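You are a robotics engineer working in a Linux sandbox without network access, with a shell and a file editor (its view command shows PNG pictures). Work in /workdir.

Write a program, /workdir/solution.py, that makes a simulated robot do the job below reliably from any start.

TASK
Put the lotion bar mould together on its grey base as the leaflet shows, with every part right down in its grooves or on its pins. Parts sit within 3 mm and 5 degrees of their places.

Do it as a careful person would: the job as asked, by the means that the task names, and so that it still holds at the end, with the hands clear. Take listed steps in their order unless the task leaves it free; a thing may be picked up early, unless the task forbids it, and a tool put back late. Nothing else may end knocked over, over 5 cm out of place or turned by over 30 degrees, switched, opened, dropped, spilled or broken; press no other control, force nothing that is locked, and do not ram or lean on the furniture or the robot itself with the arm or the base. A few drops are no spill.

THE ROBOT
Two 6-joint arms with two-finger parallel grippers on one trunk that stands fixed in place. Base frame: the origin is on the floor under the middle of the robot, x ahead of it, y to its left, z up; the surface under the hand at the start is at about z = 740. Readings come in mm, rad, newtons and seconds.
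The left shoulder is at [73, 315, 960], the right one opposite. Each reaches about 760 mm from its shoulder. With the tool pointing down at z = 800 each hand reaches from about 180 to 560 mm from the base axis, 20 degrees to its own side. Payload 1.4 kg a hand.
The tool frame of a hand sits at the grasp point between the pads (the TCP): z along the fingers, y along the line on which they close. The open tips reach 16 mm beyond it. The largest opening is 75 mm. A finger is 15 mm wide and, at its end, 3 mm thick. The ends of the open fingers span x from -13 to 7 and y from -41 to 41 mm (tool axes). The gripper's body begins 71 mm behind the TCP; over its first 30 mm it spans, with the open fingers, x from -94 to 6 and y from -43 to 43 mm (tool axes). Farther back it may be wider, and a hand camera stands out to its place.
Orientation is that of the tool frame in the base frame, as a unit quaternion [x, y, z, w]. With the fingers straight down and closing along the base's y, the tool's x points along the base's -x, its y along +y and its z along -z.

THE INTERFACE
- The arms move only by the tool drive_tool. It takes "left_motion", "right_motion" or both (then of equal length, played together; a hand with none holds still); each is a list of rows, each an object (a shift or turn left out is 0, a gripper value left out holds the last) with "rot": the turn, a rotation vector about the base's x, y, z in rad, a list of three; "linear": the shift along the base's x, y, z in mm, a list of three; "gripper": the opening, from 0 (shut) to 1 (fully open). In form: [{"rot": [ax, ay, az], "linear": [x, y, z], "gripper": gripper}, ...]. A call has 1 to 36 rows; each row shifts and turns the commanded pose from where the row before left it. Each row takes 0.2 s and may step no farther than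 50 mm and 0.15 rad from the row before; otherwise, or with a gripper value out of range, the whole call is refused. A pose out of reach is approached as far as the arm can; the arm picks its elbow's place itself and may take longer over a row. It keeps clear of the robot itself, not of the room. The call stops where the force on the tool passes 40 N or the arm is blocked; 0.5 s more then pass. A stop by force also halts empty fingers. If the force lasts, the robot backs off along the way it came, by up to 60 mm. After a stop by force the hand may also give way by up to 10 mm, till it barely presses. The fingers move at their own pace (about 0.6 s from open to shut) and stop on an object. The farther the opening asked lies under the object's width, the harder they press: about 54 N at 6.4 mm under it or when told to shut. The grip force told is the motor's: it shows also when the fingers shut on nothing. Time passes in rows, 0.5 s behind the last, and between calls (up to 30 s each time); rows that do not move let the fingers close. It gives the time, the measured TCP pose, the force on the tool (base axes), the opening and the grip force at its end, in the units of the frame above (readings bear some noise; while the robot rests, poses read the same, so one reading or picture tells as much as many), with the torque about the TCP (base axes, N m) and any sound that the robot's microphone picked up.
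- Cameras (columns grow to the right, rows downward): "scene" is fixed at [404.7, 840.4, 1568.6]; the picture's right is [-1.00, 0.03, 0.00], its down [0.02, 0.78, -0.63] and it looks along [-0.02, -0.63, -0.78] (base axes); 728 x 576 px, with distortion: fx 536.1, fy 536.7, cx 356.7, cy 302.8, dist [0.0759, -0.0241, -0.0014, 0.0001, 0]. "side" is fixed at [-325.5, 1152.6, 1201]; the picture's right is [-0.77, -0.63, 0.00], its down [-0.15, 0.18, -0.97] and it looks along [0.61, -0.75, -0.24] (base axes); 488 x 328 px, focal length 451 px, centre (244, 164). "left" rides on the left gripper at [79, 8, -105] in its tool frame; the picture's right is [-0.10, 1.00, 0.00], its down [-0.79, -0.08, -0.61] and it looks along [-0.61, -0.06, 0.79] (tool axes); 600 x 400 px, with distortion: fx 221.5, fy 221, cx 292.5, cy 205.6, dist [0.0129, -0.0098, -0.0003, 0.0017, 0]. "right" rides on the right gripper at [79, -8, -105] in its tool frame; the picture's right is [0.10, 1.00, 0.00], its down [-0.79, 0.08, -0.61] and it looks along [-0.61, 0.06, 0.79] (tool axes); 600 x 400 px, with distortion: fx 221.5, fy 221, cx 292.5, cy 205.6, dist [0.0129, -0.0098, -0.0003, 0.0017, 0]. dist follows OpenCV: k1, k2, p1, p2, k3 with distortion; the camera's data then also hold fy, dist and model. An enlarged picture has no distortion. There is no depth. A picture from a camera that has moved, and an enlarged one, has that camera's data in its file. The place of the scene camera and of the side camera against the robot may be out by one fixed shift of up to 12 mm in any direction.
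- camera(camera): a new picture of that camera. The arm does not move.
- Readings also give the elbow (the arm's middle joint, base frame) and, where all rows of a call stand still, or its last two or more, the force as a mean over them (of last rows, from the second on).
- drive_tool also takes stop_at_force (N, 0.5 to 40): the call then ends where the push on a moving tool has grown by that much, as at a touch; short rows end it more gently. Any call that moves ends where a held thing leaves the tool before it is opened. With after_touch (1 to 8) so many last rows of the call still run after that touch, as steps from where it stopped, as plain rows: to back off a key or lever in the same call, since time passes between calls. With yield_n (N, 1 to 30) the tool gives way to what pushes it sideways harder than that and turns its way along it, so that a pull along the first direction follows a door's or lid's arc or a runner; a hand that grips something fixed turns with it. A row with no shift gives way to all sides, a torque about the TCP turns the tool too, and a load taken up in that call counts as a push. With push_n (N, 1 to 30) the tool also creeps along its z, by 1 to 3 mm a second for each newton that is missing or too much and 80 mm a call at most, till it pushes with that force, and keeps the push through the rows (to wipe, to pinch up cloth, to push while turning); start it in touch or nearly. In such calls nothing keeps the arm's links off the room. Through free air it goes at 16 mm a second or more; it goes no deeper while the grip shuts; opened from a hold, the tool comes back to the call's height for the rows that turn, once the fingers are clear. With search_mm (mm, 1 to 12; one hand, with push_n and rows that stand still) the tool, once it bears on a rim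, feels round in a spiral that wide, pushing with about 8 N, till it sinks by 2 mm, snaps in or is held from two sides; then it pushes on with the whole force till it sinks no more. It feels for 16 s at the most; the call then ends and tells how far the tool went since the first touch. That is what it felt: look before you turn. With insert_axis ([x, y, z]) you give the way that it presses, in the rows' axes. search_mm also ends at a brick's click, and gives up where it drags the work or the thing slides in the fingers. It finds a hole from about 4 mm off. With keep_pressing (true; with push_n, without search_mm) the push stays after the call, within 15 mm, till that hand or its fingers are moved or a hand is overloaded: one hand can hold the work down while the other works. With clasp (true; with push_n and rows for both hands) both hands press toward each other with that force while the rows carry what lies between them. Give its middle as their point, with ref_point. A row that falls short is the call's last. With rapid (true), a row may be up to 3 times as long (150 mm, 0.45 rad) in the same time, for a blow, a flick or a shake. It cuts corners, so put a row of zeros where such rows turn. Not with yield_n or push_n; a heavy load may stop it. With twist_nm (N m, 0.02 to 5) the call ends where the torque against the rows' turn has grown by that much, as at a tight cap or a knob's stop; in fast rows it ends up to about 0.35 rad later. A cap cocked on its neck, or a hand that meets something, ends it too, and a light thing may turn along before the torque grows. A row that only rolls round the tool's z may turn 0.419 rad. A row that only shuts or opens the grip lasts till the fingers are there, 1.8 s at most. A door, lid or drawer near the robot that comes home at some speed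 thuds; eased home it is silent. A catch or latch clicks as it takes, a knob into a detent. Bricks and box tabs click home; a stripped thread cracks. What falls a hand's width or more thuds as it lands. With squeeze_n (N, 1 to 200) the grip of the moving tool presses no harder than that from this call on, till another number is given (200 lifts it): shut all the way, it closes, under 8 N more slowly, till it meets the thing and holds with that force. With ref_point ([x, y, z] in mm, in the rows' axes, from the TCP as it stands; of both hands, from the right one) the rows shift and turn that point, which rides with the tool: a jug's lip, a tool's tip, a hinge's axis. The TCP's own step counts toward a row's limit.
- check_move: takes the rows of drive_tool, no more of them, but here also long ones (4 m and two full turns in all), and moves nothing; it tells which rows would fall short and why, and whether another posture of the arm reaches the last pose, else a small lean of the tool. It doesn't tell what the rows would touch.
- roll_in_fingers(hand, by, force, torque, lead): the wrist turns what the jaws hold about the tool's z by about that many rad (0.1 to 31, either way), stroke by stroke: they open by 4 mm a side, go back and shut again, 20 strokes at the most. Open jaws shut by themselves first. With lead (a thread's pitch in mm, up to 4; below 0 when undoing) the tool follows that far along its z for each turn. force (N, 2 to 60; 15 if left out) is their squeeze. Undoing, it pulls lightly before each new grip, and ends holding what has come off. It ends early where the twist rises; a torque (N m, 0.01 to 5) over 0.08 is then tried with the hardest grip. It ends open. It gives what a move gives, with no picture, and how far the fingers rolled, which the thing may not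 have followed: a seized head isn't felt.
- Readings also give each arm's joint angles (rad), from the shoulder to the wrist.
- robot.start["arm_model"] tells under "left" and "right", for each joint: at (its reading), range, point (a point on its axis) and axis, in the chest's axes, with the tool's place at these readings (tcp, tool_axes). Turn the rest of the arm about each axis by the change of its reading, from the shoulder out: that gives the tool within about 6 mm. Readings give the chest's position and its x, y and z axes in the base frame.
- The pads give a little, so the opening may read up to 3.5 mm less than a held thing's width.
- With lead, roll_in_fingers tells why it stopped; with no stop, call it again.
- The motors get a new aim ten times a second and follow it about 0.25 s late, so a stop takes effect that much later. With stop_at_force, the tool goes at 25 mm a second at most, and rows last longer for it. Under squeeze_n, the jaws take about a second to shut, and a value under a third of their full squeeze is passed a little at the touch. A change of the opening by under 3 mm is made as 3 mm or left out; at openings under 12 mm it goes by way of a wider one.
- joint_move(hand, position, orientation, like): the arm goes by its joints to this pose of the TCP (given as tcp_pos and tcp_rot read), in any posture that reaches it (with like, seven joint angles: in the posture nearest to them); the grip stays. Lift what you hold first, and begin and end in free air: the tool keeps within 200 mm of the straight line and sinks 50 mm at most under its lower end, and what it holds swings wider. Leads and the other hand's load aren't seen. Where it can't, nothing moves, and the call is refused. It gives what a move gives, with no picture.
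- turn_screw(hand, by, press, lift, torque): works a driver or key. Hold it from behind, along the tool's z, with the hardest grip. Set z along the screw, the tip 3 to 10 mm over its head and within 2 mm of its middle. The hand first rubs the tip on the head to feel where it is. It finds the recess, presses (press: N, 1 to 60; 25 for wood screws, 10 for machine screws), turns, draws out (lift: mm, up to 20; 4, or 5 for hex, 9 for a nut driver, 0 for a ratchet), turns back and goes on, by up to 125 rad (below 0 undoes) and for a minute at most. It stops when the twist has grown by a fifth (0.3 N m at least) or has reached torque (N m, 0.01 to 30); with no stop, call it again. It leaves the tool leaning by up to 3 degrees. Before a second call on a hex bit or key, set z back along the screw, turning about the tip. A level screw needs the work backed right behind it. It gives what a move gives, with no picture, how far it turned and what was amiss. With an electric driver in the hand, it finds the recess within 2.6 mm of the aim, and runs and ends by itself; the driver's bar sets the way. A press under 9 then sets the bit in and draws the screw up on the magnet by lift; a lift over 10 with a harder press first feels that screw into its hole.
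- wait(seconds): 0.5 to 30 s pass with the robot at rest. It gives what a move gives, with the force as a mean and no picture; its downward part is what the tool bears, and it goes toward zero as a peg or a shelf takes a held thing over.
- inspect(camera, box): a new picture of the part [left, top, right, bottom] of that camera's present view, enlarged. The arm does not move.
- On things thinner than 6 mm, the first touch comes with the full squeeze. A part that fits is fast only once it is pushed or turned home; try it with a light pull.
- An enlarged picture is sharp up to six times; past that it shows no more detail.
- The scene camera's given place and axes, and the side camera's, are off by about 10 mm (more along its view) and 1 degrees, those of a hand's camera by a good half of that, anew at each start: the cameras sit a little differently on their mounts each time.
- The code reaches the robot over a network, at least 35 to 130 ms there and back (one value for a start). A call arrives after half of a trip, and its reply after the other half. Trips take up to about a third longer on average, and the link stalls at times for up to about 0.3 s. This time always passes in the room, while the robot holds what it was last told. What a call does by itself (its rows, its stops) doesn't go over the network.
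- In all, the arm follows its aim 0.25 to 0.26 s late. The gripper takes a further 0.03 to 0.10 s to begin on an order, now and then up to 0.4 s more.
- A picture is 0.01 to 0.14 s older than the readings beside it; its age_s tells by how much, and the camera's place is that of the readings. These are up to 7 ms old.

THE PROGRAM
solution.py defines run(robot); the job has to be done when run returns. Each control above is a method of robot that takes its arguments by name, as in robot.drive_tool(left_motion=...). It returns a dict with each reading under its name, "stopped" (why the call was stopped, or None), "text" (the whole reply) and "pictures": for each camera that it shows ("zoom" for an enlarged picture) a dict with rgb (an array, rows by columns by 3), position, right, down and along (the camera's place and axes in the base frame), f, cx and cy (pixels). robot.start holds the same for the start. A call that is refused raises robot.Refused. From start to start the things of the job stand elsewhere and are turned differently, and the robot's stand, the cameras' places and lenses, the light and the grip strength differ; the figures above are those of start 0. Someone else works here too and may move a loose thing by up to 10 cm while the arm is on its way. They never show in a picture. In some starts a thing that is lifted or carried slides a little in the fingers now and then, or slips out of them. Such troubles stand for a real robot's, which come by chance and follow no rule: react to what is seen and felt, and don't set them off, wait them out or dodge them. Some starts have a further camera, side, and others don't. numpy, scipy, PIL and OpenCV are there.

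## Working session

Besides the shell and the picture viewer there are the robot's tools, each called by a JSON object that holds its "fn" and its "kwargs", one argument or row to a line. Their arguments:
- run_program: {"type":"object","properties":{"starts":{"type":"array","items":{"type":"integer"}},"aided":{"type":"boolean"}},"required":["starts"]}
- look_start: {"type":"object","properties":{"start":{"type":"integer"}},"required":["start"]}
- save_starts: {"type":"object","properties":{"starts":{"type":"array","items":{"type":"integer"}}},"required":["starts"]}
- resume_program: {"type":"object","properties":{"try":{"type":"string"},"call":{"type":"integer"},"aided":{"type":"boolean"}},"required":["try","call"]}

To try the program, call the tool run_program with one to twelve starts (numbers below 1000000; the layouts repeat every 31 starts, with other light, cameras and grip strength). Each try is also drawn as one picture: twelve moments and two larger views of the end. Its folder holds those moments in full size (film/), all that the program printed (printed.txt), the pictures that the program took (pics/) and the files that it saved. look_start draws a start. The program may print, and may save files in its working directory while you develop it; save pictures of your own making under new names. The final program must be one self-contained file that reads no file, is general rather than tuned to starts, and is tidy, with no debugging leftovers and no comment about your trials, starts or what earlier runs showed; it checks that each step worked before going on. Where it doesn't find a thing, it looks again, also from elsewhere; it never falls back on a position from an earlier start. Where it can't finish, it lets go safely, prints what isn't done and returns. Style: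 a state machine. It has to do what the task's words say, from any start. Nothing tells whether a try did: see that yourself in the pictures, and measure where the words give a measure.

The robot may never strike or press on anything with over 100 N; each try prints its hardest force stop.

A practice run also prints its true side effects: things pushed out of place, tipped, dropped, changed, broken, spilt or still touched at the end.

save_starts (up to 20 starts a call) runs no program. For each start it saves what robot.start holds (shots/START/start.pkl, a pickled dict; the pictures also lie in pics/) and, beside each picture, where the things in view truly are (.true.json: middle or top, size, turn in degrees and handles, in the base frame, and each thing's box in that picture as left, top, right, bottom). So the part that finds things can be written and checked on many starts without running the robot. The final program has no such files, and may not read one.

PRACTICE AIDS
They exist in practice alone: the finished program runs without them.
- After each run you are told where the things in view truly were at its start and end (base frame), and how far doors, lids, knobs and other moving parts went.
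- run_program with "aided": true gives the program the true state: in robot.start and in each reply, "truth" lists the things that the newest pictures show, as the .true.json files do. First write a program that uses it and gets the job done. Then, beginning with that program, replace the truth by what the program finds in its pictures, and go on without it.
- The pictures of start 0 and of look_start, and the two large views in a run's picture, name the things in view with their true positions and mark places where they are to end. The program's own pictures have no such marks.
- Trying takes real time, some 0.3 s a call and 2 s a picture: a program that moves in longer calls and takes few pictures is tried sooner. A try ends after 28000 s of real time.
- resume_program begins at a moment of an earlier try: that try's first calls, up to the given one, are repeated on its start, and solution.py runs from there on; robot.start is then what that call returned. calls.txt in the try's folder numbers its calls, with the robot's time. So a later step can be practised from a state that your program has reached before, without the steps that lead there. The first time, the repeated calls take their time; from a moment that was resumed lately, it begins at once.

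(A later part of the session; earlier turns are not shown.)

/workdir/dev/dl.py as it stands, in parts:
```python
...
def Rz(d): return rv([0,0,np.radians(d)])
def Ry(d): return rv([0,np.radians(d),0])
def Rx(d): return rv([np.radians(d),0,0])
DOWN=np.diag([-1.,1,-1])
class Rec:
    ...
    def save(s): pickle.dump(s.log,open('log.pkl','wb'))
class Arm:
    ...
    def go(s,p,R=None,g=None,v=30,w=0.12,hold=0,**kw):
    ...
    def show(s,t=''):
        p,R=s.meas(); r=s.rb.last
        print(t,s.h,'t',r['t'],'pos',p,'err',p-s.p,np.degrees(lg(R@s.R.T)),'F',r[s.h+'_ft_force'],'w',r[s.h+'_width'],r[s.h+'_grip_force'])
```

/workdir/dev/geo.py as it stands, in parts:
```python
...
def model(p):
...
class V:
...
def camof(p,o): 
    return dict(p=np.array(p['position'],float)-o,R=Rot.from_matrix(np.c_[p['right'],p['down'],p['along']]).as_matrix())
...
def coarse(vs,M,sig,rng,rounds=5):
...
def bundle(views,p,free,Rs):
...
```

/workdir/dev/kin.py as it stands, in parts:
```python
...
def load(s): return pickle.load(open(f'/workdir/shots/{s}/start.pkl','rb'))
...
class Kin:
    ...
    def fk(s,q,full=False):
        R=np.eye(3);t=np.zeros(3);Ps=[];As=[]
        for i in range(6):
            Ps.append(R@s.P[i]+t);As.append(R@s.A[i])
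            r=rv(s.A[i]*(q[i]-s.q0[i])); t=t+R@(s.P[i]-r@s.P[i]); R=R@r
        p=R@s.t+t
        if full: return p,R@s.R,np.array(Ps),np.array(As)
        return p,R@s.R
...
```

View /workdir/pics/m0.png

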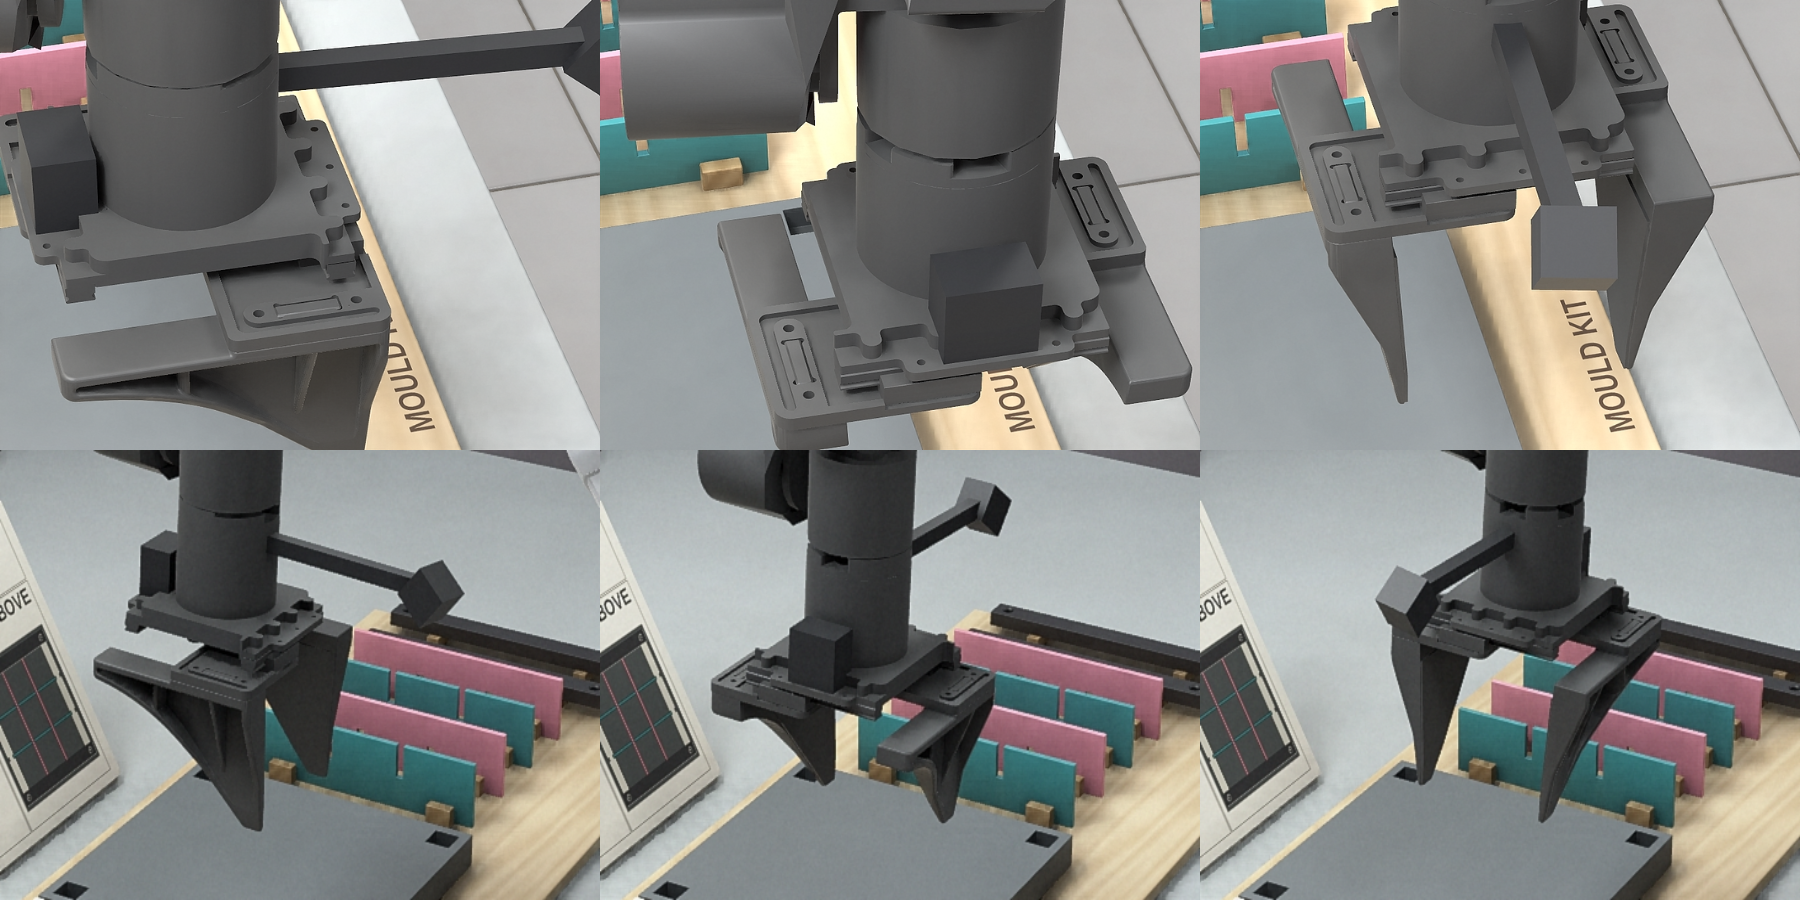

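```bash
cd /workdir/dev; cat > an4.py <<'E'
from geo import *
from kin import *
from scipy.optimize import least_squares
def lg(R): return Rot.from_matrix(R).as_rotvec()
for s in (4,10,15):
  out=pickle.load(open(f'poses{s}.pkl','rb'))
  for h in ('left','right'):
    k=Kin(load(s),h); O=[o for o in out if o['tag'][0]=='big' and o['tag'][1]==h]
    D=[]
    for o in O:
        q=o['q'][[0,1,3,4,5,6]]; p,R,P,A=k.fk(q,True); Rr=Rot.from_quat(o['tq']).as_matrix()
        c=o['read'][0]; J=np.r_[np.cross(A,c-P).T,A.T]
        Jm=np.zeros((6,6)); Jm[:3,:3]=Rr; Jm[3:,3:]=Rr
        com=[(P[2]+P[1])/2,(P[3]+P[2])/2,P[4],p-R@[44,0,110]]; m=[1.2,1.,.4,.9]
        tau=np.array([sum(mm*np.cross(cc-P[j],[0,0,-9.8e-3])@A[j] for i,(cc,mm) in enumerate(zip(com,m)) if j<=[1,2,3,5][i]) for j in range(6)])
        D.append((J,Jm,np.r_[o['true'][0]-c,lg(o['true'][1]@o['read'][1].T)],tau,q,np.linalg.norm(p-o['tp'])))
    W=np.array([1,1,1,200,200,200.])
    def res(x,g): 
        return np.concatenate([W*(J@(x[:6]+g*(x[12:18]*tau+x[18:24]*np.tanh(tau/.02)))+Jm@x[6:12]-e) for J,Jm,e,tau,q,_ in D]+[x[:6]/.05,x[6:9]/5,x[9:12]/.01,x[12:]/.03])
    for g in (0,1):
        r=least_squares(res,np.zeros(24),args=(g,),loss='soft_l1'); x=r.x; e=r.fun[:6*len(D)].reshape(-1,6)/W; e[:,3:]*=57.3
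        print(s,h,g,'rms',e.std(0),'dq',np.degrees(x[:6]),'mount',x[6:9],np.degrees(x[9:12]))
    print('    sag',np.degrees(x[12:18]),'bl',np.degrees(x[18:]),'fkerr',max(d[5] for d in D))
    if s==4 and h=='left':
        for J,Jm,e,tau,q,_ in D: print(q,np.degrees(np.linalg.solve(J,e-Jm@x[6:12])),tau)
E
python3 an4.py
```

```text
4 left 0 rms [2.5  1.57 1.67 0.51 0.7  0.2 ] dq [ 0.92 -0.85  1.36 -1.65  1.74  0.84] mount [-6.84  0.72 -0.35] [-0.   -0.41 -0.04]
4 left 1 rms [2.46 1.6  1.41 0.54 0.75 0.19] dq [ 0.9  -1.37  0.6  -1.12  1.72  0.83] mount [-6.63  0.67  0.81] [ 0.   -0.32 -0.04]
    sag [ 0.    0.1   0.09  0.08  1.02 -0.  ] bl [-0.   -0.46  0.21 -0.38 -0.16 -0.12] fkerr 0.7444443131491607
[ 0.61  0.69  1.18  1.11  1.18 -1.19] [ 1.01 -0.57  0.73 -1.36  2.05  1.15] [0.   9.58 4.81 0.37 0.19 0.  ]
[-0.21  0.46  1.49  0.76  1.33 -0.48] [ 0.6  -1.3   1.8  -1.76  1.4   0.52] [0.   8.45 5.14 0.74 0.11 0.  ]
[ 0.25  0.67  1.22  1.24  1.51 -1.35] [ 0.95 -0.98  1.38 -1.56  1.63  1.07] [0.   9.27 4.62 0.18 0.03 0.  ]
[ 0.41  0.67  1.24  1.11  1.25 -1.25] [ 1.   -0.75  0.96 -1.42  1.9   1.12] [0.   9.4  4.74 0.31 0.16 0.  ]
[ 0.19  0.46  1.48  1.07  1.43 -0.78] [ 1.11 -1.01  1.27 -1.49  1.56  0.9 ] [0.   8.1  4.77 0.36 0.07 0.  ]
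[0.23 0.6  1.35 0.84 1.94 0.76] [ 0.54 -1.43  2.07 -1.88  1.51  0.64] [ 0.    9.26  5.04  0.63 -0.17  0.  ]
[0.68 0.7  1.14 1.13 1.69 0.57] [ 0.97 -0.92  1.57 -1.89  2.    1.05] [ 0.    9.71  4.84  0.4  -0.06  0.  ]
[ 0.58  0.68  1.16  0.92  1.56 -0.04] [ 1.21 -0.7   1.09 -1.47  2.03  0.89] [0.   9.86 5.13 0.68 0.   0.  ]
[0.52 0.41 1.59 1.01 1.76 0.92] [ 1.16 -1.05  1.24 -1.49  1.77  0.99] [ 0.    7.7   4.72  0.35 -0.09  0.  ]
[0.1  0.38 1.6  1.16 1.58 0.78] [ 0.82 -1.18  1.31 -1.43  1.61  0.8 ] [ 0.    7.31  4.56  0.17 -0.01  0.  ]
[0.24 0.39 1.7  0.85 1.95 1.07] [ 1.56  2.2  -2.61  1.69  3.35  0.92] [ 0.    7.55  4.72  0.44 -0.18  0.  ]
[-0.04  0.2   1.85  0.8   1.64  0.2 ] [ 0.65 -1.4   1.45 -1.54  1.43  0.6 ] [ 0.    6.36  4.9   0.57 -0.03  0.  ]
[0.41 0.69 1.13 1.26 1.63 0.72] [ 0.74 -1.26  1.99 -2.11  1.85  0.91] [ 0.    9.46  4.69  0.24 -0.03  0.  ]
[0.1  1.02 0.61 1.49 1.61 1.3 ] [ 0.69 -3.27  6.14 -4.11  1.59  0.58] [ 0.   10.97  4.55  0.17 -0.02  0.  ]
[0.02 0.18 1.88 0.76 1.85 0.69] [ 2.14  2.65 -4.22  3.27  3.3   1.11] [ 0.    6.26  4.92  0.6  -0.13  0.  ]
[ 0.53  0.43  1.54  0.93  1.23 -0.95] [ 0.99 -0.83  0.8  -1.31  1.95  1.1 ] [0.   8.03 4.88 0.49 0.16 0.  ]
[-0.01  0.16  1.96  0.81  1.33 -0.83] [ 0.8  -1.26  1.07 -1.19  1.39  0.59] [0.   5.87 4.69 0.45 0.11 0.  ]
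[-0.07  0.33  1.7   0.6   1.54 -0.04] [ 0.65 -1.3   1.52 -1.54  1.4   0.55] [0.   7.63 5.17 0.84 0.01 0.  ]
[0.22 0.31 1.7  1.04 1.7  0.93] [ 0.74 -1.22  1.24 -1.33  1.69  0.98] [ 0.    6.94  4.65  0.29 -0.06  0.  ]
[-0.01  0.5   1.48  1.05  1.39 -1.06] [ 0.96 -0.98  1.22 -1.38  1.62  0.8 ] [0.   8.29 4.7  0.31 0.09 0.  ]
[-0.11  0.44  1.62  0.82  1.28 -0.82] [ 0.77 -1.    1.17 -1.29  1.57  0.57] [0.   8.03 4.82 0.51 0.14 0.  ]
[ 0.    0.88  0.79  1.37  1.18 -1.32] [ 0.65 -1.9   3.32 -2.62  1.7   0.82] [ 0.   10.49  4.7   0.3   0.19  0.  ]
[0.61 0.62 1.21 1.18 1.66 0.59] [ 0.93 -1.    1.6  -1.88  1.87  0.98] [ 0.    9.14  4.79  0.34 -0.04  0.  ]
[ 0.05  0.68  1.15  1.25  1.21 -1.43] [ 1.07 -1.47  2.15 -2.08  1.76  0.98] [0.   9.42 4.69 0.24 0.18 0.  ]
4 right 0 rms [2.59 0.9  1.77 0.41 0.58 0.16] dq [-0.01  0.14  0.23 -0.06  0.41  0.38] mount [-3.22 -0.26 -6.88] [-0.62  0.47  0.04]
4 right 1 rms [2.61 0.88 1.78 0.4  0.58 0.16] dq [-0.01 -0.23 -0.46  0.06  0.41  0.37] mount [-3.4  -0.29 -5.95] [-0.63  0.32  0.04]
    sag [ 0.    0.05  0.16  0.19 -0.21 -0.  ] bl [ 0.   -0.08 -0.17  0.02  0.22 -0.08] fkerr 0.8802683717826744
10 left 0 rms [0.69 1.22 0.81 0.27 0.1  0.13] dq [-0.12  0.96 -0.63  0.55  0.19  0.17] mount [  0.42   5.42 -13.54] [ 0.54  0.29 -0.11]
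10 left 1 rms [0.74 1.19 0.77 0.26 0.08 0.13] dq [-0.12  0.67 -1.19  0.54  0.2   0.18] mount [  0.28   5.41 -13.02] [ 0.55  0.14 -0.11]
    sag [ 0.    0.01  0.18 -0.06  1.06 -0.  ] bl [-0.    0.24 -0.41  0.19 -0.01 -0.07] fkerr 1.0324561438066642
10 right 0 rms [0.61 0.55 0.68 0.17 0.15 0.16] dq [ 0.02 -0.1   0.43 -0.24  0.52  1.69] mount [-6.84 -7.3  -1.14] [-0.19  0.35  0.19]
10 right 1 rms [0.66 0.53 0.51 0.16 0.12 0.14] dq [ 0.02 -0.44 -0.42 -0.03  0.56  1.69] mount [-7.19 -7.25 -0.21] [-0.21  0.16  0.2 ]
    sag [-0.    0.05  0.19  0.1   1.4  -0.  ] bl [ 0.   -0.16 -0.15 -0.01  0.1  -0.11] fkerr 0.9839226002363399
15 left 0 rms [1.18 2.69 1.38 0.15 0.13 0.15] dq [-0.19  1.83 -1.59  1.72 -0.31 -0.34] mount [-7.32 -4.62  4.15] [-0.21  0.37  0.07]
15 left 1 rms [1.21 2.69 0.75 0.13 0.22 0.14] dq [-0.19  2.09 -2.44  1.25 -0.31 -0.32] mount [-7.41 -4.55  3.4 ] [-0.17  0.44  0.07]
    sag [ 0.   -0.1   0.36 -0.39  1.57 -0.  ] bl [-0.    0.65 -0.73  0.43 -0.27 -0.  ] fkerr 1.1111712965962044
15 right 0 rms [4.53 1.44 1.86 0.26 0.55 0.35] dq [ 0.18  1.85 -1.28  1.22  1.68 -0.63] mount [  7.94  -2.95 -13.46] [-0.22  0.25  0.05]
15 right 1 rms [4.5  1.4  1.84 0.24 0.53 0.35] dq [ 0.19  1.26 -1.75  1.05  1.66 -0.63] mount [  7.98  -2.99 -12.17] [-0.22  0.09  0.06]
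    sag [-0.    0.02  0.16  0.4   0.19  0.  ] bl [-0.    0.43 -0.57  0.36  0.12  0.01] fkerr 1.0093809778461795
```

```bash
cd /workdir/dev; cat > an5.py <<'E'
from geo import *
from kin import *
def lg(R): return Rot.from_matrix(R).as_rotvec()
def ik(k,q,p,R):
    for i in range(8):
        p0,R0,P,A=k.fk(q,True); J=np.r_[np.cross(A,p0-P).T,A.T]; q=q+np.linalg.solve(J,np.r_[p-p0,lg(R@R0.T)])
    return q
W=np.full((3*300,6*300,3),255,np.uint8)
for si,s in enumerate((4,10,15)):
    out=pickle.load(open(f'poses{s}.pkl','rb')); k=Kin(load(s),'left')
    S=[o for o in out if o['tag'][0]=='small']; q0=S[0]['q'][[0,1,3,4,5,6]]
    Rm=Rot.from_matrix([Rot.from_quat(o['tq']).as_matrix().T@o['read'][1] for o in S]).mean().as_matrix()
    qc=np.degrees([ik(k,q0,o['tag'][2],o['tag'][3]) for o in S]); qr=np.degrees([ik(k,q0,o['tp'],o['read'][1]@Rm.T) for o in S])
    qt=[]
    for o in S:
        D=o['true'][1]@o['read'][1].T; qt.append(ik(k,q0,o['true'][0]+D@(o['tp']-o['read'][0]),D@o['read'][1]@Rm.T))
    qt=np.degrees(qt); lag=qr-qc; print(s,q0,'lag min',lag.min(0),'max',lag.max(0),'true-read ptp',np.ptp(qt-qr,axis=0))
    for j in range(6):
        for a,c in((qc[:,j]-qc[:,j].mean(),(0,0,0)),(qr[:,j]-qc[:,j].mean(),(255,0,0)),(qt[:,j]-(qt[:,j]-qr[:,j]).mean()-qc[:,j].mean(),(0,160,0))):
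            pts=np.c_[j*300+np.arange(len(a))*5.8,si*300+150-a*(110 if j in(1,2,3) else 180)].astype(np.int32); cv2.polylines(W,[pts],False,c,1,cv2.LINE_AA)
    lags=[]
    for o in out:
        if o['tag'][0]=='big':
            k=Kin(load(s),o['tag'][1]); q=o['q'][[0,1,3,4,5,6]]; lags.append(np.degrees(q-ik(k,q,o['tag'][2],o['tag'][3])))
    lags=np.array(lags)
    for a in (lags[:24],lags[24:]): print('   big lag pct',np.percentile(a,[10,50,90],axis=0).T.round(2).tolist())
Image.fromarray(W).save('../pics/m0.png')
E
python3 an5.py
```

```text
4 [0.18 0.46 1.78 0.64 1.61 0.17] lag min [-0.19 -0.11  0.06 -1.18 -0.31 -0.34] max [ 0.26  0.76  0.89 -0.32 -0.03  0.17] true-read ptp [0.31 0.13 0.16 0.14 0.06 0.09]
   big lag pct [[-0.38, -0.13, 0.15], [-1.13, -0.35, 0.41], [-0.08, 0.62, 2.17], [-1.53, -0.66, -0.09], [-0.26, 0.09, 0.4], [-0.64, -0.12, 0.2]]
   big lag pct [[-0.1, 0.29, 0.54], [-0.9, -0.15, 0.47], [-1.1, 0.13, 0.76], [-0.47, 0.15, 0.81], [-0.17, 0.06, 0.31], [-0.1, 0.18, 0.44]]
10 [0.29 0.51 1.68 0.69 1.64 0.28] lag min [-0.72 -0.04 -0.88 -0.2  -0.81 -0.81] max [-0.23  0.77  0.03  0.5  -0.48 -0.17] true-read ptp [0.35 0.15 0.3  0.18 0.08 0.1 ]
   big lag pct [[-0.54, -0.4, -0.04], [-0.28, 0.38, 1.0], [-1.48, -0.5, 0.45], [-0.57, 0.14, 0.98], [-0.57, -0.17, 0.27], [-0.67, -0.32, 0.02]]
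   big lag pct [[-0.99, -0.65, -0.1], [-5.98, -0.67, 0.38], [-0.07, 1.6, 11.44], [-5.58, -0.43, 0.09], [-0.31, 0.24, 0.61], [0.1, 0.97, 1.56]]
15 [0.06 0.28 2.05 0.56 1.58 0.06] lag min [-0.26  0.1   0.01 -1.33 -0.43 -0.26] max [ 0.21  0.92  0.95 -0.22 -0.17  0.27] true-read ptp [0.38 0.15 0.18 0.16 0.08 0.14]
   big lag pct [[-0.25, -0.04, 0.14], [-0.89, -0.26, 0.29], [0.33, 0.68, 1.65], [-1.23, -0.74, -0.19], [-0.31, 0.18, 0.38], [-0.25, -0.02, 0.3]]
   big lag pct [[-0.14, 0.02, 0.21], [-0.83, -0.17, 0.44], [-0.69, 0.26, 0.74], [-0.4, 0.08, 0.59], [-0.37, 0.11, 0.39], [-0.3, 0.06, 0.3]]
```

View /workdir/pics/m0.png

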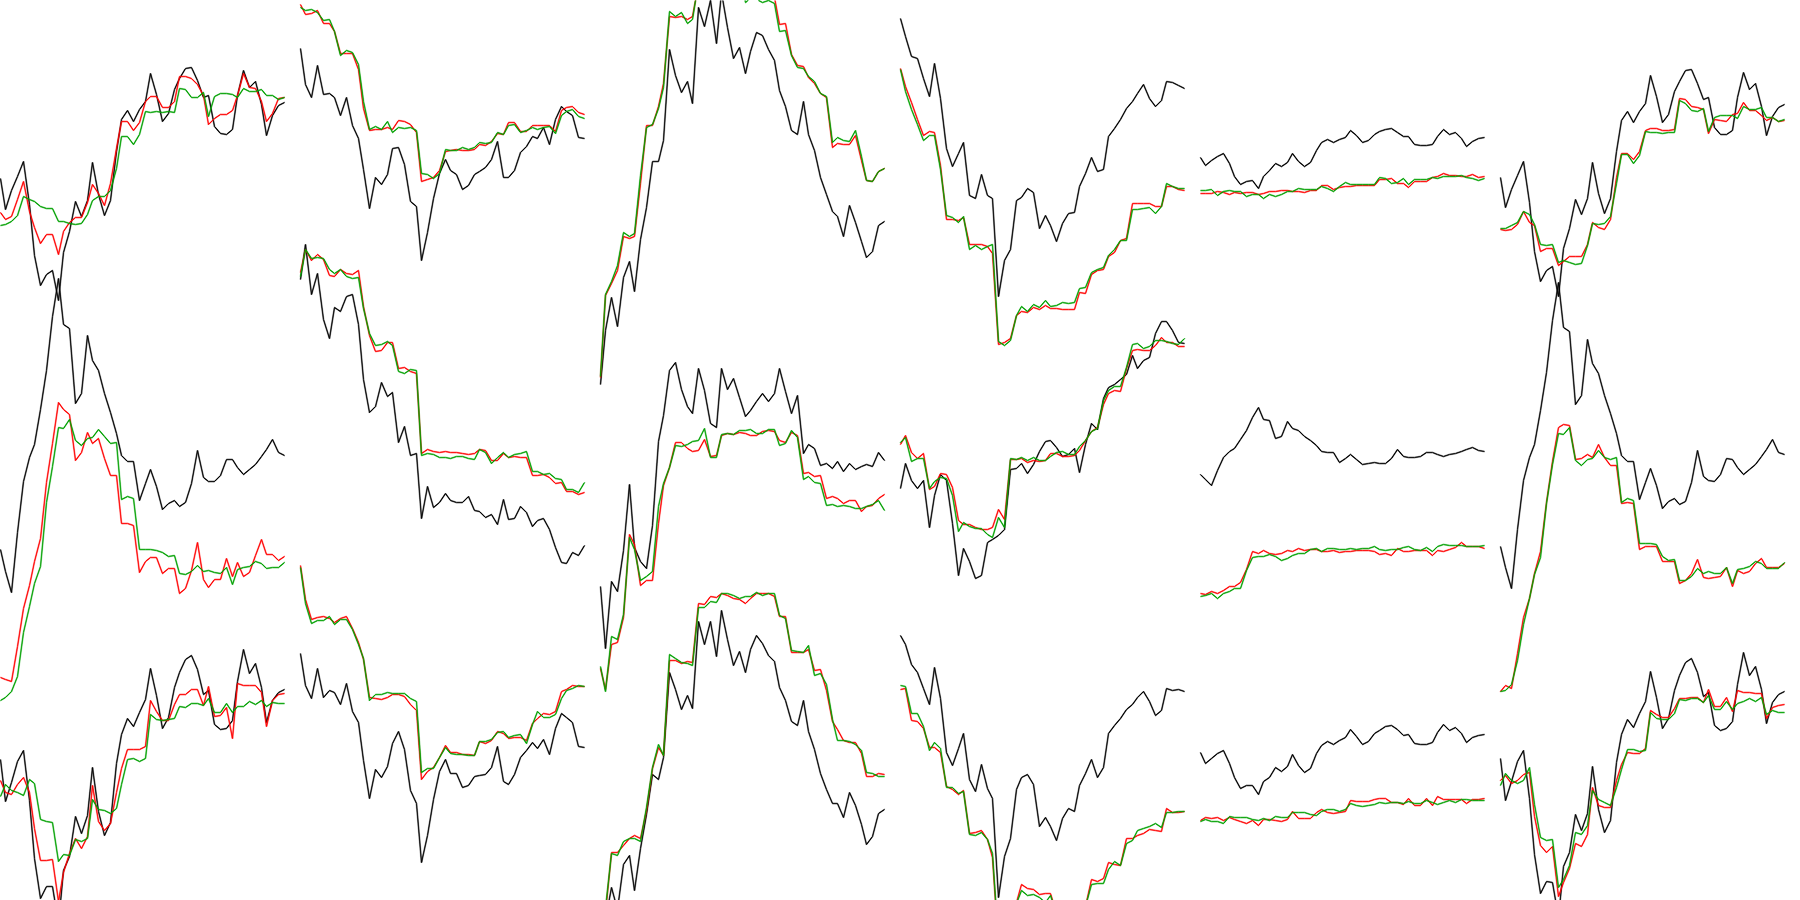

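```bash
cd /workdir; cat > solution.py <<'E'
import sys; sys.path.insert(0,'/workdir/dev')
from dl import *
from kin import Kin
def ik(k,q,p,R):
    for i in range(8):
        p0,R0,P,A=k.fk(q,True); J=np.r_[np.cross(A,p0-P).T,A.T]; q=q+np.linalg.solve(J,np.r_[p-p0,lg(R@R0.T)])
    return q
def run(robot):
    rb=Rec(robot); A=Arm(rb,'left'); k=Kin(robot.start,'left')
    th=[t for t in robot.start['truth'] if t['name']=='teal divider']
    bx=th[0]['centre'][0]; by=max(t['centre'][1] for t in th)+147
    rng=np.random.default_rng(1)
    def goq(qs):
        rows=[]
        for q in qs:
            p,R=k.fk(q); rows.append({'linear':list(p-A.p),'rot':list(lg(R@A.R.T))}); A.p,A.R=p,R
        rb.drive_tool(left_motion=rows)
    def look(tag,q): rb.tag=(tag,q.copy()); rb.camera(camera='left')
    try:
        A.go((bx-20,by+60,850),Ry(-15)@DOWN,hold=1)
        q0=ik(k,np.array(rb.last['left_joint angles'])[[0,1,3,4,5,6]],A.p,A.R)
        p0,R0,P,Ax=k.fk(q0,True); J=np.r_[np.cross(Ax,p0-P).T,Ax.T]; dn=np.linalg.solve(J,[0,0,-1,0,0,0]); print(np.degrees(dn))
        s=np.where(abs(dn)>1e-4,np.sign(dn),1); q=q0.copy()
        for i in range(70):
            q=q+np.radians(.05)*s*(1 if i<28 else -1); goq([q]); look('ramp',q)
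        for i in range(14):
            g=q0+(0 if i<5 else np.linalg.solve(J,np.r_[rng.normal(0,.7,3),0,0,0]))
            goq([g-np.radians(1.3)*s*f for f in (1,1,.7,.45,.25,.1,.03,0)]); look('rep',g)
            if i%2:
                for j in (1,2,3): goq([g+dn*j]); look('down',g+dn*j)
    finally: rb.save()
E
```

```text
(no output)
```

{"fn": "run_program", "kwargs": {
  "starts": [4,10],
  "aided": true
}}

```text
start 4: the program ran to its end; ended at 130 s after 211 calls; force stops 0; side effects: none; picture: runs/008_start4/film.png
truly, at the start (base frame, mm): corner post middle [474.0, 472.0, 782.0], turned -90.0 degrees; corner post middle [474.0, 424.0, 782.0], turned -90.0 degrees; corner post middle [530.0, 472.0, 782.0], turned -90.0 degrees; corner post middle [530.0, 424.0, 782.0], turned -90.0 degrees; mould wall middle [502.0, 374.0, 770.0], turned 0.0 degrees; mould wall middle [502.0, 325.0, 770.0], turned 0.0 degrees; mould wall middle [502.0, 276.0, 770.0], turned 0.0 degrees; mould wall middle [502.0, 227.0, 770.0], turned 0.0 degrees; teal divider middle [502.0, -67.0, 770.0], turned 0.0 degrees; teal divider middle [502.0, -163.0, 770.0], turned 0.0 degrees; pink divider middle [502.0, -115.0, 770.0], turned 0.0 degrees; pink divider middle [502.0, -211.0, 770.0], turned 0.0 degrees; lock bar middle [502.0, -261.0, 762.0], turned 0.0 degrees; lock bar middle [502.0, -311.0, 762.0], turned 0.0 degrees
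truly, at the end (base frame, mm): corner post middle [474.0, 472.0, 782.0], turned -90.0 degrees; corner post middle [474.0, 424.0, 782.0], turned -90.0 degrees; corner post middle [530.0, 472.0, 782.0], turned -90.0 degrees; corner post middle [530.0, 424.0, 782.0], turned -90.0 degrees; mould wall middle [502.0, 374.0, 770.0], turned 0.0 degrees; mould wall middle [502.0, 325.0, 770.0], turned 0.0 degrees; mould wall middle [502.0, 276.0, 770.0], turned 0.0 degrees; mould wall middle [502.0, 227.0, 770.0], turned 0.0 degrees; teal divider middle [502.0, -67.0, 770.0], turned 0.0 degrees; teal divider middle [502.0, -163.0, 770.0], turned 0.0 degrees; pink divider middle [502.0, -115.0, 770.0], turned 0.0 degrees; pink divider middle [502.0, -211.0, 770.0], turned 0.0 degrees; lock bar middle [502.0, -261.0, 762.0], turned 0.0 degrees; lock bar middle [502.0, -311.0, 762.0], turned 0.0 degrees; mould base middle [502.0, 80.0, 759.0], turned -90.0 degrees; mould kit board middle [487.0, 80.0, 750.0], turned -90.0 degrees
[-0.    0.06  0.13 -0.19  0.   -0.  ]

start 10: the program ran to its end; ended at 121 s after 211 calls; force stops 0; side effects: none; picture: runs/008_start10/film.png
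truly, at the start (base frame, mm): corner post middle [474.0, 422.0, 782.0], turned -90.0 degrees; corner post middle [474.0, 374.0, 782.0], turned -90.0 degrees; corner post middle [530.0, 422.0, 782.0], turned -90.0 degrees; corner post middle [530.0, 374.0, 782.0], turned -90.0 degrees; mould wall middle [502.0, 324.0, 770.0], turned 0.0 degrees; mould wall middle [502.0, 275.0, 770.0], turned 0.0 degrees; mould wall middle [502.0, 226.0, 770.0], turned 0.0 degrees; mould wall middle [502.0, 177.0, 770.0], turned 0.0 degrees; teal divider middle [502.0, -117.0, 770.0], turned 0.0 degrees; teal divider middle [502.0, -213.0, 770.0], turned 0.0 degrees; pink divider middle [502.0, -165.0, 770.0], turned 0.0 degrees; pink divider middle [502.0, -261.0, 770.0], turned 0.0 degrees; lock bar middle [502.0, -311.0, 762.0], turned 0.0 degrees; lock bar middle [502.0, -361.0, 762.0], turned 0.0 degrees
truly, at the end (base frame, mm): corner post middle [474.0, 422.0, 782.0], turned -90.0 degrees; corner post middle [474.0, 374.0, 782.0], turned -90.0 degrees; corner post middle [530.0, 422.0, 782.0], turned -90.0 degrees; corner post middle [530.0, 374.0, 782.0], turned -90.0 degrees; mould wall middle [502.0, 324.0, 770.0], turned 0.0 degrees; mould wall middle [502.0, 275.0, 770.0], turned 0.0 degrees; mould wall middle [502.0, 226.0, 770.0], turned 0.0 degrees; mould wall middle [502.0, 177.0, 770.0], turned 0.0 degrees; teal divider middle [502.0, -117.0, 770.0], turned 0.0 degrees; teal divider middle [502.0, -213.0, 770.0], turned 0.0 degrees; pink divider middle [502.0, -165.0, 770.0], turned 0.0 degrees; pink divider middle [502.0, -261.0, 770.0], turned 0.0 degrees; lock bar middle [502.0, -311.0, 762.0], turned 0.0 degrees; lock bar middle [502.0, -361.0, 762.0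], turned 0.0 degrees; mould base middle [502.0, 30.0, 759.0], turned -90.0 degrees; mould kit board middle [487.0, 30.0, 750.0], turned -90.0 degrees
[-0.    0.05  0.14 -0.19 -0.   -0.  ]
```

```bash
cd /workdir/dev; cat > an6.py <<'E'
import os; os.environ['OMP_NUM_THREADS']='1'; os.environ['OPENBLAS_NUM_THREADS']='1'
import io, contextlib
from geo import *
from kin import *
def lg(R): return Rot.from_matrix(R).as_rotvec()
def ik(k,q,p,R):
    for i in range(8):
        p0,R0,P,A=k.fk(q,True); J=np.r_[np.cross(A,p0-P).T,A.T]; q=q+np.linalg.solve(J,np.r_[p-p0,lg(R@R0.T)])
    return q
p,_=pickle.load(open('fit2.pkl','rb')); p.update(hx=44,hy0=328,hy1=408,hh=9); M=model(p); rng=np.random.default_rng(0)
W=np.full((2*400,6*300,3),255,np.uint8)
for si,(s,o) in enumerate(((4,(502,80,749.)),(10,(502,30,749.)))):
    L=pickle.load(open(f'../runs/008_start{s}/log.pkl','rb')); o=np.array(o); k=Kin(load(s),'left'); prev=None; D=[]
    for n,kw,r in L:
        if 'left_tcp_pos' in r: last=r
        if n!='camera': continue
        pic=r['pictures']['left']; cam=camof(pic,o); rd=dict(cam); tp=np.array(last['left_tcp_pos'])
        if not D: Rm=Rot.from_quat(last['left_tcp_rot']).as_matrix().T@rd['R']
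        tag,qc=r['tag']; true=None
        if tag!='ramp':
            v=V(pic,cam); m=(v.im.max(2)<62).astype(np.uint8); _,l=cv2.connectedComponents(m); keep=np.unique(l[-3][m[-3]>0]); v.mask=cv2.dilate(np.isin(l,keep).astype(np.uint8),np.ones((7,7)))>0
            if prev is not None: cam['p']=cam['p']+prev[0]; cam['R']=prev[1]@cam['R']
            else: coarse([v],M,[6,6,6,.04,.04,.04],rng)
            with contextlib.redirect_stdout(io.StringIO()): bundle([v],dict(p),[],[5,4,3,3,3])
            prev=(cam['p']-rd['p'],cam['R']@rd['R'].T); true=cam['p']+o+prev[1]@(tp-rd['p']-o)
        D.append((tag,qc,ik(k,qc,tp,rd['R']@Rm.T),tp,true))
    qc=np.degrees([d[1] for d in D if d[0]=='ramp']); qr=np.degrees([d[2] for d in D if d[0]=='ramp'])
    for j in range(6):
        for a,c in((qc[:,j]-qc[:,j].mean(),(0,0,0)),(qr[:,j]-qc[:,j].mean(),(255,0,0))):
            cv2.polylines(W,[np.c_[j*300+np.arange(len(a))*4.2,si*400+200-a*130].astype(np.int32)],False,c,1,cv2.LINE_AA)
    t0=None
    for tag,q,qr,tp,true in D:
        if tag=='ramp': continue
        e=true-k.fk(q)[0]; t0=e if t0 is None else t0
        print(tag,'true-cmd',e-t0,'lag',np.degrees(qr-q))
Image.fromarray(W).save('../pics/m0.png')
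E
python3 an6.py
```

```text
rep true-cmd [0. 0. 0.] lag [-0.28 -0.51  0.51 -0.3  -0.48 -0.15]
rep true-cmd [ 0.27 -1.28  0.94] lag [-0.14 -0.58  0.5  -0.39 -0.42 -0.09]
down true-cmd [ 0.3  -1.41  1.09] lag [-0.12 -0.63  0.43 -0.23 -0.41 -0.09]
down true-cmd [-0.48 -1.77 -0.16] lag [-0.06 -0.66  0.82 -0.56 -0.4  -0.02]
down true-cmd [-0.28 -2.    0.35] lag [-0.06 -0.68  0.76 -0.58 -0.4  -0.02]
rep true-cmd [ 0.68 -2.32  0.04] lag [-0.02 -0.29  0.1  -0.16 -0.39 -0.19]
rep true-cmd [-0.26 -1.52 -1.18] lag [-0.19 -0.42  0.65 -0.5  -0.46  0.05]
down true-cmd [-0.19 -1.56 -0.14] lag [-0.15 -0.5   0.54 -0.33 -0.46  0.08]
down true-cmd [-0.09 -1.45  0.5 ] lag [-0.13 -0.51  0.44 -0.23 -0.46  0.1 ]
down true-cmd [ 0.21 -1.61  1.47] lag [-0.16 -0.54  0.29 -0.11 -0.46  0.1 ]
rep true-cmd [ 0.95 -1.21 -0.24] lag [-0.1  -0.17  0.07 -0.11 -0.14 -0.02]
rep true-cmd [-0.19 -0.89 -1.4 ] lag [-0.1  -0.33  0.58 -0.46 -0.34 -0.25]
down true-cmd [-0.11 -1.07 -0.88] lag [-0.08 -0.41  0.59 -0.44 -0.34 -0.23]
down true-cmd [-0.14 -1.21 -0.57] lag [-0.1  -0.51  0.64 -0.53 -0.36 -0.27]
down true-cmd [-0.23 -1.36  0.31] lag [-0.07 -0.55  0.52 -0.35 -0.35 -0.25]
rep true-cmd [-0.23 -0.67 -1.02] lag [-0.15 -0.35  0.46 -0.3  -0.35 -0.14]
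rep true-cmd [ 0.62 -1.07 -0.58] lag [-0.17 -0.31  0.35 -0.34 -0.49 -0.35]
down true-cmd [ 0.26 -1.24 -0.31] lag [-0.12 -0.35  0.37 -0.27 -0.48 -0.31]
down true-cmd [ 0.56 -1.18  0.39] lag [-0.14 -0.34  0.19 -0.14 -0.48 -0.34]
down true-cmd [-0.3  -1.06  0.37] lag [-0.15 -0.51  0.43 -0.19 -0.5  -0.36]
rep true-cmd [ 0.06 -0.05 -1.66] lag [-0.25 -0.28  0.53 -0.43 -0.39 -0.04]
rep true-cmd [-0.31 -1.59 -0.75] lag [-0.1  -0.38  0.5  -0.38 -0.38 -0.02]
down true-cmd [ 0.45 -1.52 -0.2 ] lag [-0.11 -0.47  0.46 -0.41 -0.4  -0.04]
down true-cmd [-0.16 -2.51  0.32] lag [ 0.   -0.49  0.43 -0.28 -0.39  0.09]
down true-cmd [-0.78 -2.23  0.35] lag [-0.01 -0.56  0.53 -0.25 -0.4   0.08]
rep true-cmd [ 1.06 -1.36  0.31] lag [-0.16 -0.29  0.12 -0.23 -0.43 -0.22]
rep true-cmd [ 1.23 -0.97 -0.16] lag [-0.25 -0.39  0.36 -0.45 -0.55 -0.13]
down true-cmd [ 1.23 -0.91  0.7 ] lag [-0.26 -0.44  0.25 -0.27 -0.55 -0.15]
down true-cmd [ 0.15 -1.77 -0.53] lag [-0.14 -0.39  0.45 -0.39 -0.57 -0.07]
down true-cmd [ 0.44 -2.64  0.52] lag [-0.05 -0.44  0.29 -0.3  -0.55  0.03]
rep true-cmd [ 0.82 -1.88 -0.98] lag [-0.03 -0.25  0.33 -0.42 -0.19  0.16]
rep true-cmd [ 0.12 -1.36 -1.49] lag [-0.09 -0.15  0.29 -0.28 -0.23  0.15]
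down true-cmd [ 0.   -1.42 -0.88] lag [-0.07 -0.19  0.21 -0.14 -0.23  0.15]
down true-cmd [-0.01 -1.43  0.19] lag [-0.07 -0.26  0.06  0.07 -0.23  0.15]
down true-cmd [ 0.8  -1.64  0.87] lag [-0.06 -0.26 -0.11  0.13 -0.23  0.16]
rep true-cmd [0. 0. 0.] lag [-0.08 -0.18 -0.09  0.11 -0.53 -0.02]
rep true-cmd [0.35 0.58 1.02] lag [-0.17 -0.53  0.37 -0.34 -0.61 -0.29]
down true-cmd [-0.32 -0.87  0.69] lag [ 0.06 -0.5   0.38 -0.36 -0.43 -0.12]
down true-cmd [-0.66 -0.51  0.84] lag [ 0.04 -0.56  0.38 -0.22 -0.45 -0.14]
down true-cmd [-0.57 -0.37  1.43] lag [-0.04 -0.6   0.37 -0.19 -0.46 -0.18]
rep true-cmd [-0.03  1.07  0.17] lag [-0.14 -0.65  0.74 -0.55 -0.23 -0.07]
rep true-cmd [-0.81 -0.31 -0.18] lag [ 0.1  -0.34  0.32 -0.18 -0.18  0.09]
down true-cmd [-0.74 -0.5   0.09] lag [ 0.04 -0.29  0.15 -0.04 -0.21  0.11]
down true-cmd [-0.39 -0.03 -0.17] lag [-0.03 -0.2   0.01 -0.01 -0.24  0.04]
down true-cmd [-0.09 -0.95  0.43] lag [ 0.1  -0.27 -0.04 -0.03 -0.21  0.15]
rep true-cmd [ 1.11 -0.45  0.4 ] lag [-0.03 -0.08 -0.33  0.09 -0.31  0.07]
rep true-cmd [ 0.2   0.54 -0.04] lag [-0.14 -0.39  0.32 -0.3  -0.42 -0.19]
down true-cmd [0.38 0.26 0.17] lag [-0.11 -0.34  0.18 -0.23 -0.43 -0.16]
down true-cmd [-0.08  0.07  0.32] lag [-0.05 -0.35  0.28 -0.24 -0.42 -0.08]
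down true-cmd [0.19 0.08 0.85] lag [-0.07 -0.43  0.25 -0.25 -0.42 -0.1 ]
rep true-cmd [1.16 0.22 0.31] lag [-0.22 -0.13 -0.18 -0.1  -0.7  -0.35]
rep true-cmd [-0.05 -0.26 -1.49] lag [ 0.05 -0.37  0.63 -0.7  -0.28 -0.08]
down true-cmd [-0.07 -0.18 -0.84] lag [ 0.01 -0.37  0.48 -0.53 -0.3  -0.09]
down true-cmd [-0.08 -0.19  0.12] lag [ 0.01 -0.44  0.35 -0.33 -0.3  -0.09]
down true-cmd [ 0.34 -0.38  0.89] lag [-0.01 -0.45  0.24 -0.3  -0.3  -0.1 ]
rep true-cmd [ 0.12  1.4  -0.49] lag [-0.17 -0.32  0.27 -0.19 -0.33 -0.11]
rep true-cmd [0.82 0.46 0.3 ] lag [-0.13 -0.24  0.04 -0.14 -0.48 -0.28]
down true-cmd [1.31 0.28 1.03] lag [-0.15 -0.3  -0.03 -0.14 -0.48 -0.3 ]
down true-cmd [0.91 0.81 0.07] lag [-0.19 -0.18 -0.01 -0.16 -0.5  -0.3 ]
down true-cmd [0.89 0.69 1.14] lag [-0.19 -0.24 -0.16  0.05 -0.5  -0.3 ]
rep true-cmd [-0.55 -1.04 -1.41] lag [-0.03 -0.23  0.26 -0.32 -0.25  0.26]
rep true-cmd [1.61 0.24 1.1 ] lag [-0.09 -0.25 -0.17 -0.08 -0.33 -0.15]
down true-cmd [1.74 0.47 0.47] lag [-0.11 -0.23 -0.03 -0.27 -0.35 -0.18]
down true-cmd [-0.02 -0.59 -0.67] lag [ 0.03 -0.33  0.3  -0.4  -0.32 -0.05]
down true-cmd [ 0.33 -0.26 -0.46] lag [-0.01 -0.32  0.25 -0.38 -0.33 -0.07]
rep true-cmd [ 1.32  0.82 -1.85] lag [-0.15  0.02 -0.02 -0.28 -0.38 -0.28]
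rep true-cmd [ 1.63  0.67 -0.19] lag [-0.15 -0.34  0.28 -0.56 -0.4  -0.35]
down true-cmd [1.77 0.8  0.63] lag [-0.18 -0.36  0.17 -0.43 -0.41 -0.38]
down true-cmd [ 0.94  1.11 -0.3 ] lag [-0.2  -0.42  0.44 -0.54 -0.41 -0.38]
down true-cmd [1.26 0.99 0.1 ] lag [-0.21 -0.39  0.3  -0.47 -0.41 -0.37]
```

View /workdir/pics/m0.png

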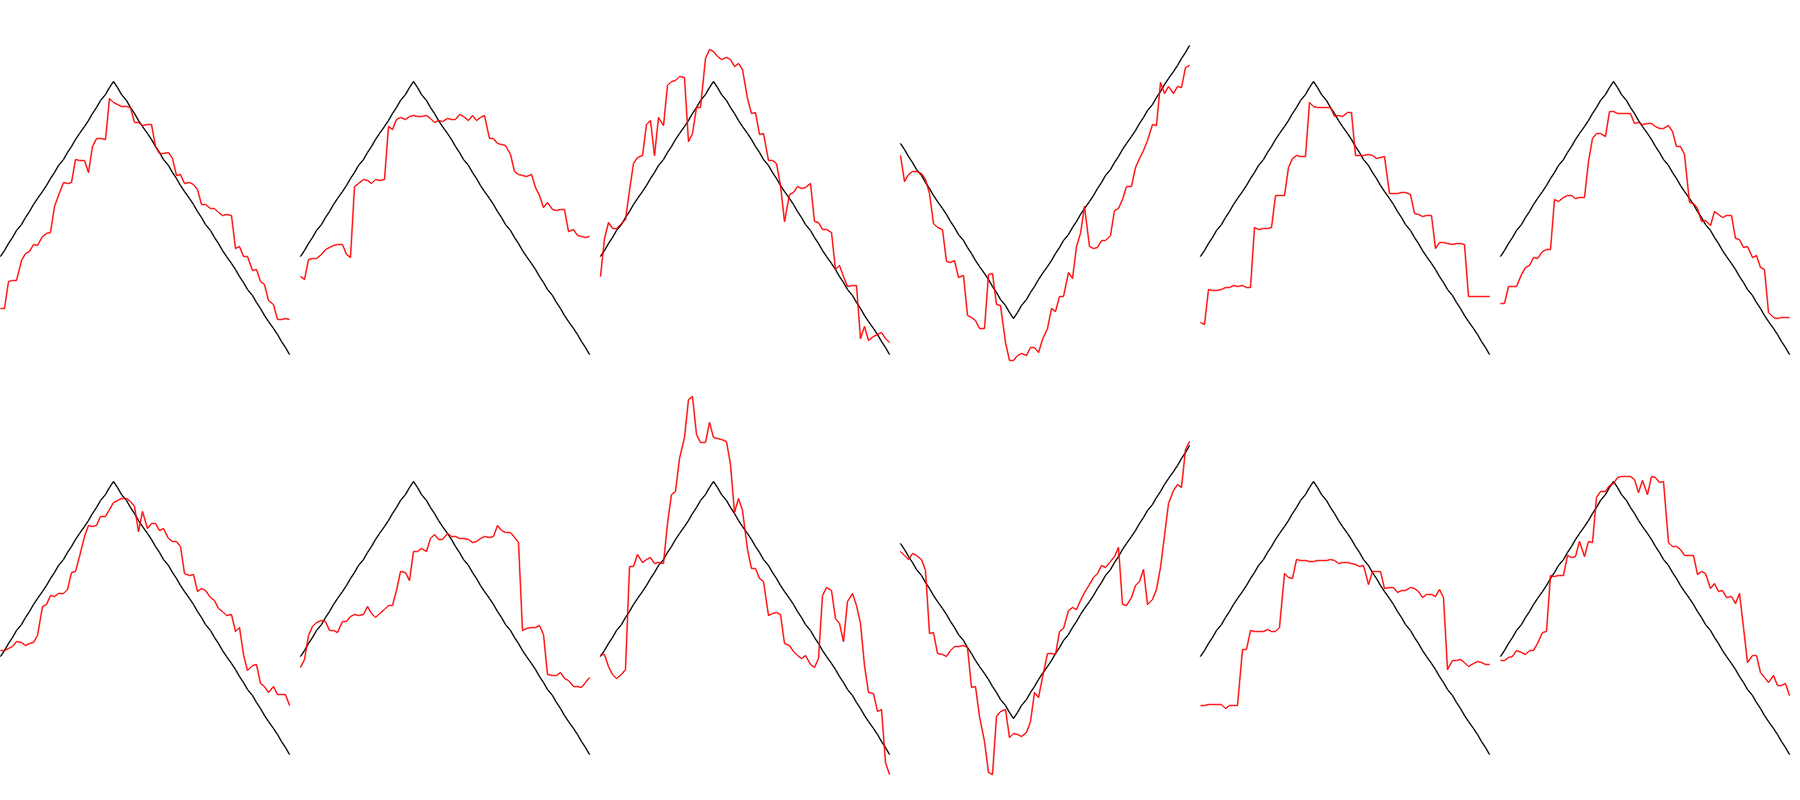

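```bash
cd /workdir; cat > solution.py <<'E'
import sys; sys.path.insert(0,'/workdir/dev')
from dl import *
def run(robot):
    rb=Rec(robot); L=Arm(rb,'left')
    cc=robot.start['pictures']['side']
    def zoom(p,h=41):
        d=np.array(p,float)-cc['position']; z=d@cc['along']; u,v=cc['cx']+cc['f']*(d@cc['right'])/z, cc['cy']+cc['f']*(d@cc['down'])/z
        rb.inspect(camera='side',box=[u-h,v-h*.67,u+h,v+h*.67])
    try:
        p=np.array([330,480,1000.]); d=p-cc['position']; az=np.degrees(np.arctan2(d[1],d[0])); el=np.degrees(np.arctan2(-d[2],np.hypot(d[0],d[1]))); print(az,el,np.linalg.norm(d))
        L.go(p,Rz(az+90)@Rx(-el)@DOWN,g=0,hold=4); rb.tag='profile'; zoom(p+[0,0,25]); L.show()
        L.go(p,Rz(az)@Ry(el)@DOWN,g=0.3,hold=4); rb.tag='front'; zoom(p+[0,0,25]); L.show()
        L.go((400,200,900),DOWN,g=1,hold=4)
        for g in (1,.5,.2):
            L.go(L.p,g=g,hold=4); rb.tag=g; L.show(); rb.inspect(camera='left',box=[170,165,430,338])
        rb.inspect(camera='left',box=[250,165,350,231])
    finally: rb.save()
E
```

```text
(no output)
```

{"fn": "run_program", "kwargs": {
  "starts": [4],
  "aided": true
}}

```text
start 4: the program ran to its end; ended at 13 s after 12 calls; force stops 0; side effects: none; picture: runs/009_start4/film.png
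truly, at the start (base frame, mm): corner post middle [474.0, 472.0, 782.0], turned -90.0 degrees; corner post middle [474.0, 424.0, 782.0], turned -90.0 degrees; corner post middle [530.0, 472.0, 782.0], turned -90.0 degrees; corner post middle [530.0, 424.0, 782.0], turned -90.0 degrees; mould wall middle [502.0, 374.0, 770.0], turned 0.0 degrees; mould wall middle [502.0, 325.0, 770.0], turned 0.0 degrees; mould wall middle [502.0, 276.0, 770.0], turned 0.0 degrees; mould wall middle [502.0, 227.0, 770.0], turned 0.0 degrees; teal divider middle [502.0, -67.0, 770.0], turned 0.0 degrees; teal divider middle [502.0, -163.0, 770.0], turned 0.0 degrees; pink divider middle [502.0, -115.0, 770.0], turned 0.0 degrees; pink divider middle [502.0, -211.0, 770.0], turned 0.0 degrees; lock bar middle [502.0, -261.0, 762.0], turned 0.0 degrees; lock bar middle [502.0, -311.0, 762.0], turned 0.0 degrees
truly, at the end (base frame, mm): corner post middle [474.0, 472.0, 782.0], turned -90.0 degrees; corner post middle [474.0, 424.0, 782.0], turned -90.0 degrees; corner post middle [530.0, 472.0, 782.0], turned -90.0 degrees; corner post middle [530.0, 424.0, 782.0], turned -90.0 degrees; mould wall middle [502.0, 374.0, 770.0], turned 0.0 degrees; mould wall middle [502.0, 325.0, 770.0], turned 0.0 degrees; mould wall middle [502.0, 276.0, 770.0], turned 0.0 degrees; mould wall middle [502.0, 227.0, 770.0], turned 0.0 degrees; teal divider middle [502.0, -67.0, 770.0], turned 0.0 degrees; teal divider middle [502.0, -163.0, 770.0], turned 0.0 degrees; pink divider middle [502.0, -115.0, 770.0], turned 0.0 degrees; pink divider middle [502.0, -211.0, 770.0], turned 0.0 degrees; lock bar middle [502.0, -261.0, 762.0], turned 0.0 degrees; lock bar middle [502.0, -311.0, 762.0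], turned 0.0 degrees; mould kit board middle [487.0, 80.0, 750.0], turned -90.0 degrees; mould base middle [502.0, 80.0, 759.0], turned -90.0 degrees
-59.531129923587606 27.168415182234757 1276.5885907370473
 left t 2.0 pos [309.9 484.8 994.8] err [-20.1   4.8  -5.2] [ 4.74  0.85 -4.65] F [-1.9, -1.8, -0.7] w 0.0 41.1
 left t 3.6 pos [310.9 483.1 993.9] err [-19.1   3.1  -6.1] [-31.81 -22.26  84.67] F [1.2, 0.2, 0.9] w 21.9 0.1
 left t 9.1 pos [381.9 202.7 893.9] err [-18.1   2.7  -6.1] [-35.99 -38.3   76.47] F [-0.1, 0.1, 1.9] w 75.0 0.0
 left t 11.1 pos [381.7 202.6 893.4] err [-18.3   2.6  -6.6] [-35.99 -38.3   76.47] F [-1.1, 0.8, -0.1] w 38.1 0.1
 left t 13.1 pos [381.8 202.8 893.4] err [-18.2   2.8  -6.6] [-35.99 -38.3   76.47] F [-0.8, -0.5, 1.1] w 15.0 0.1
```

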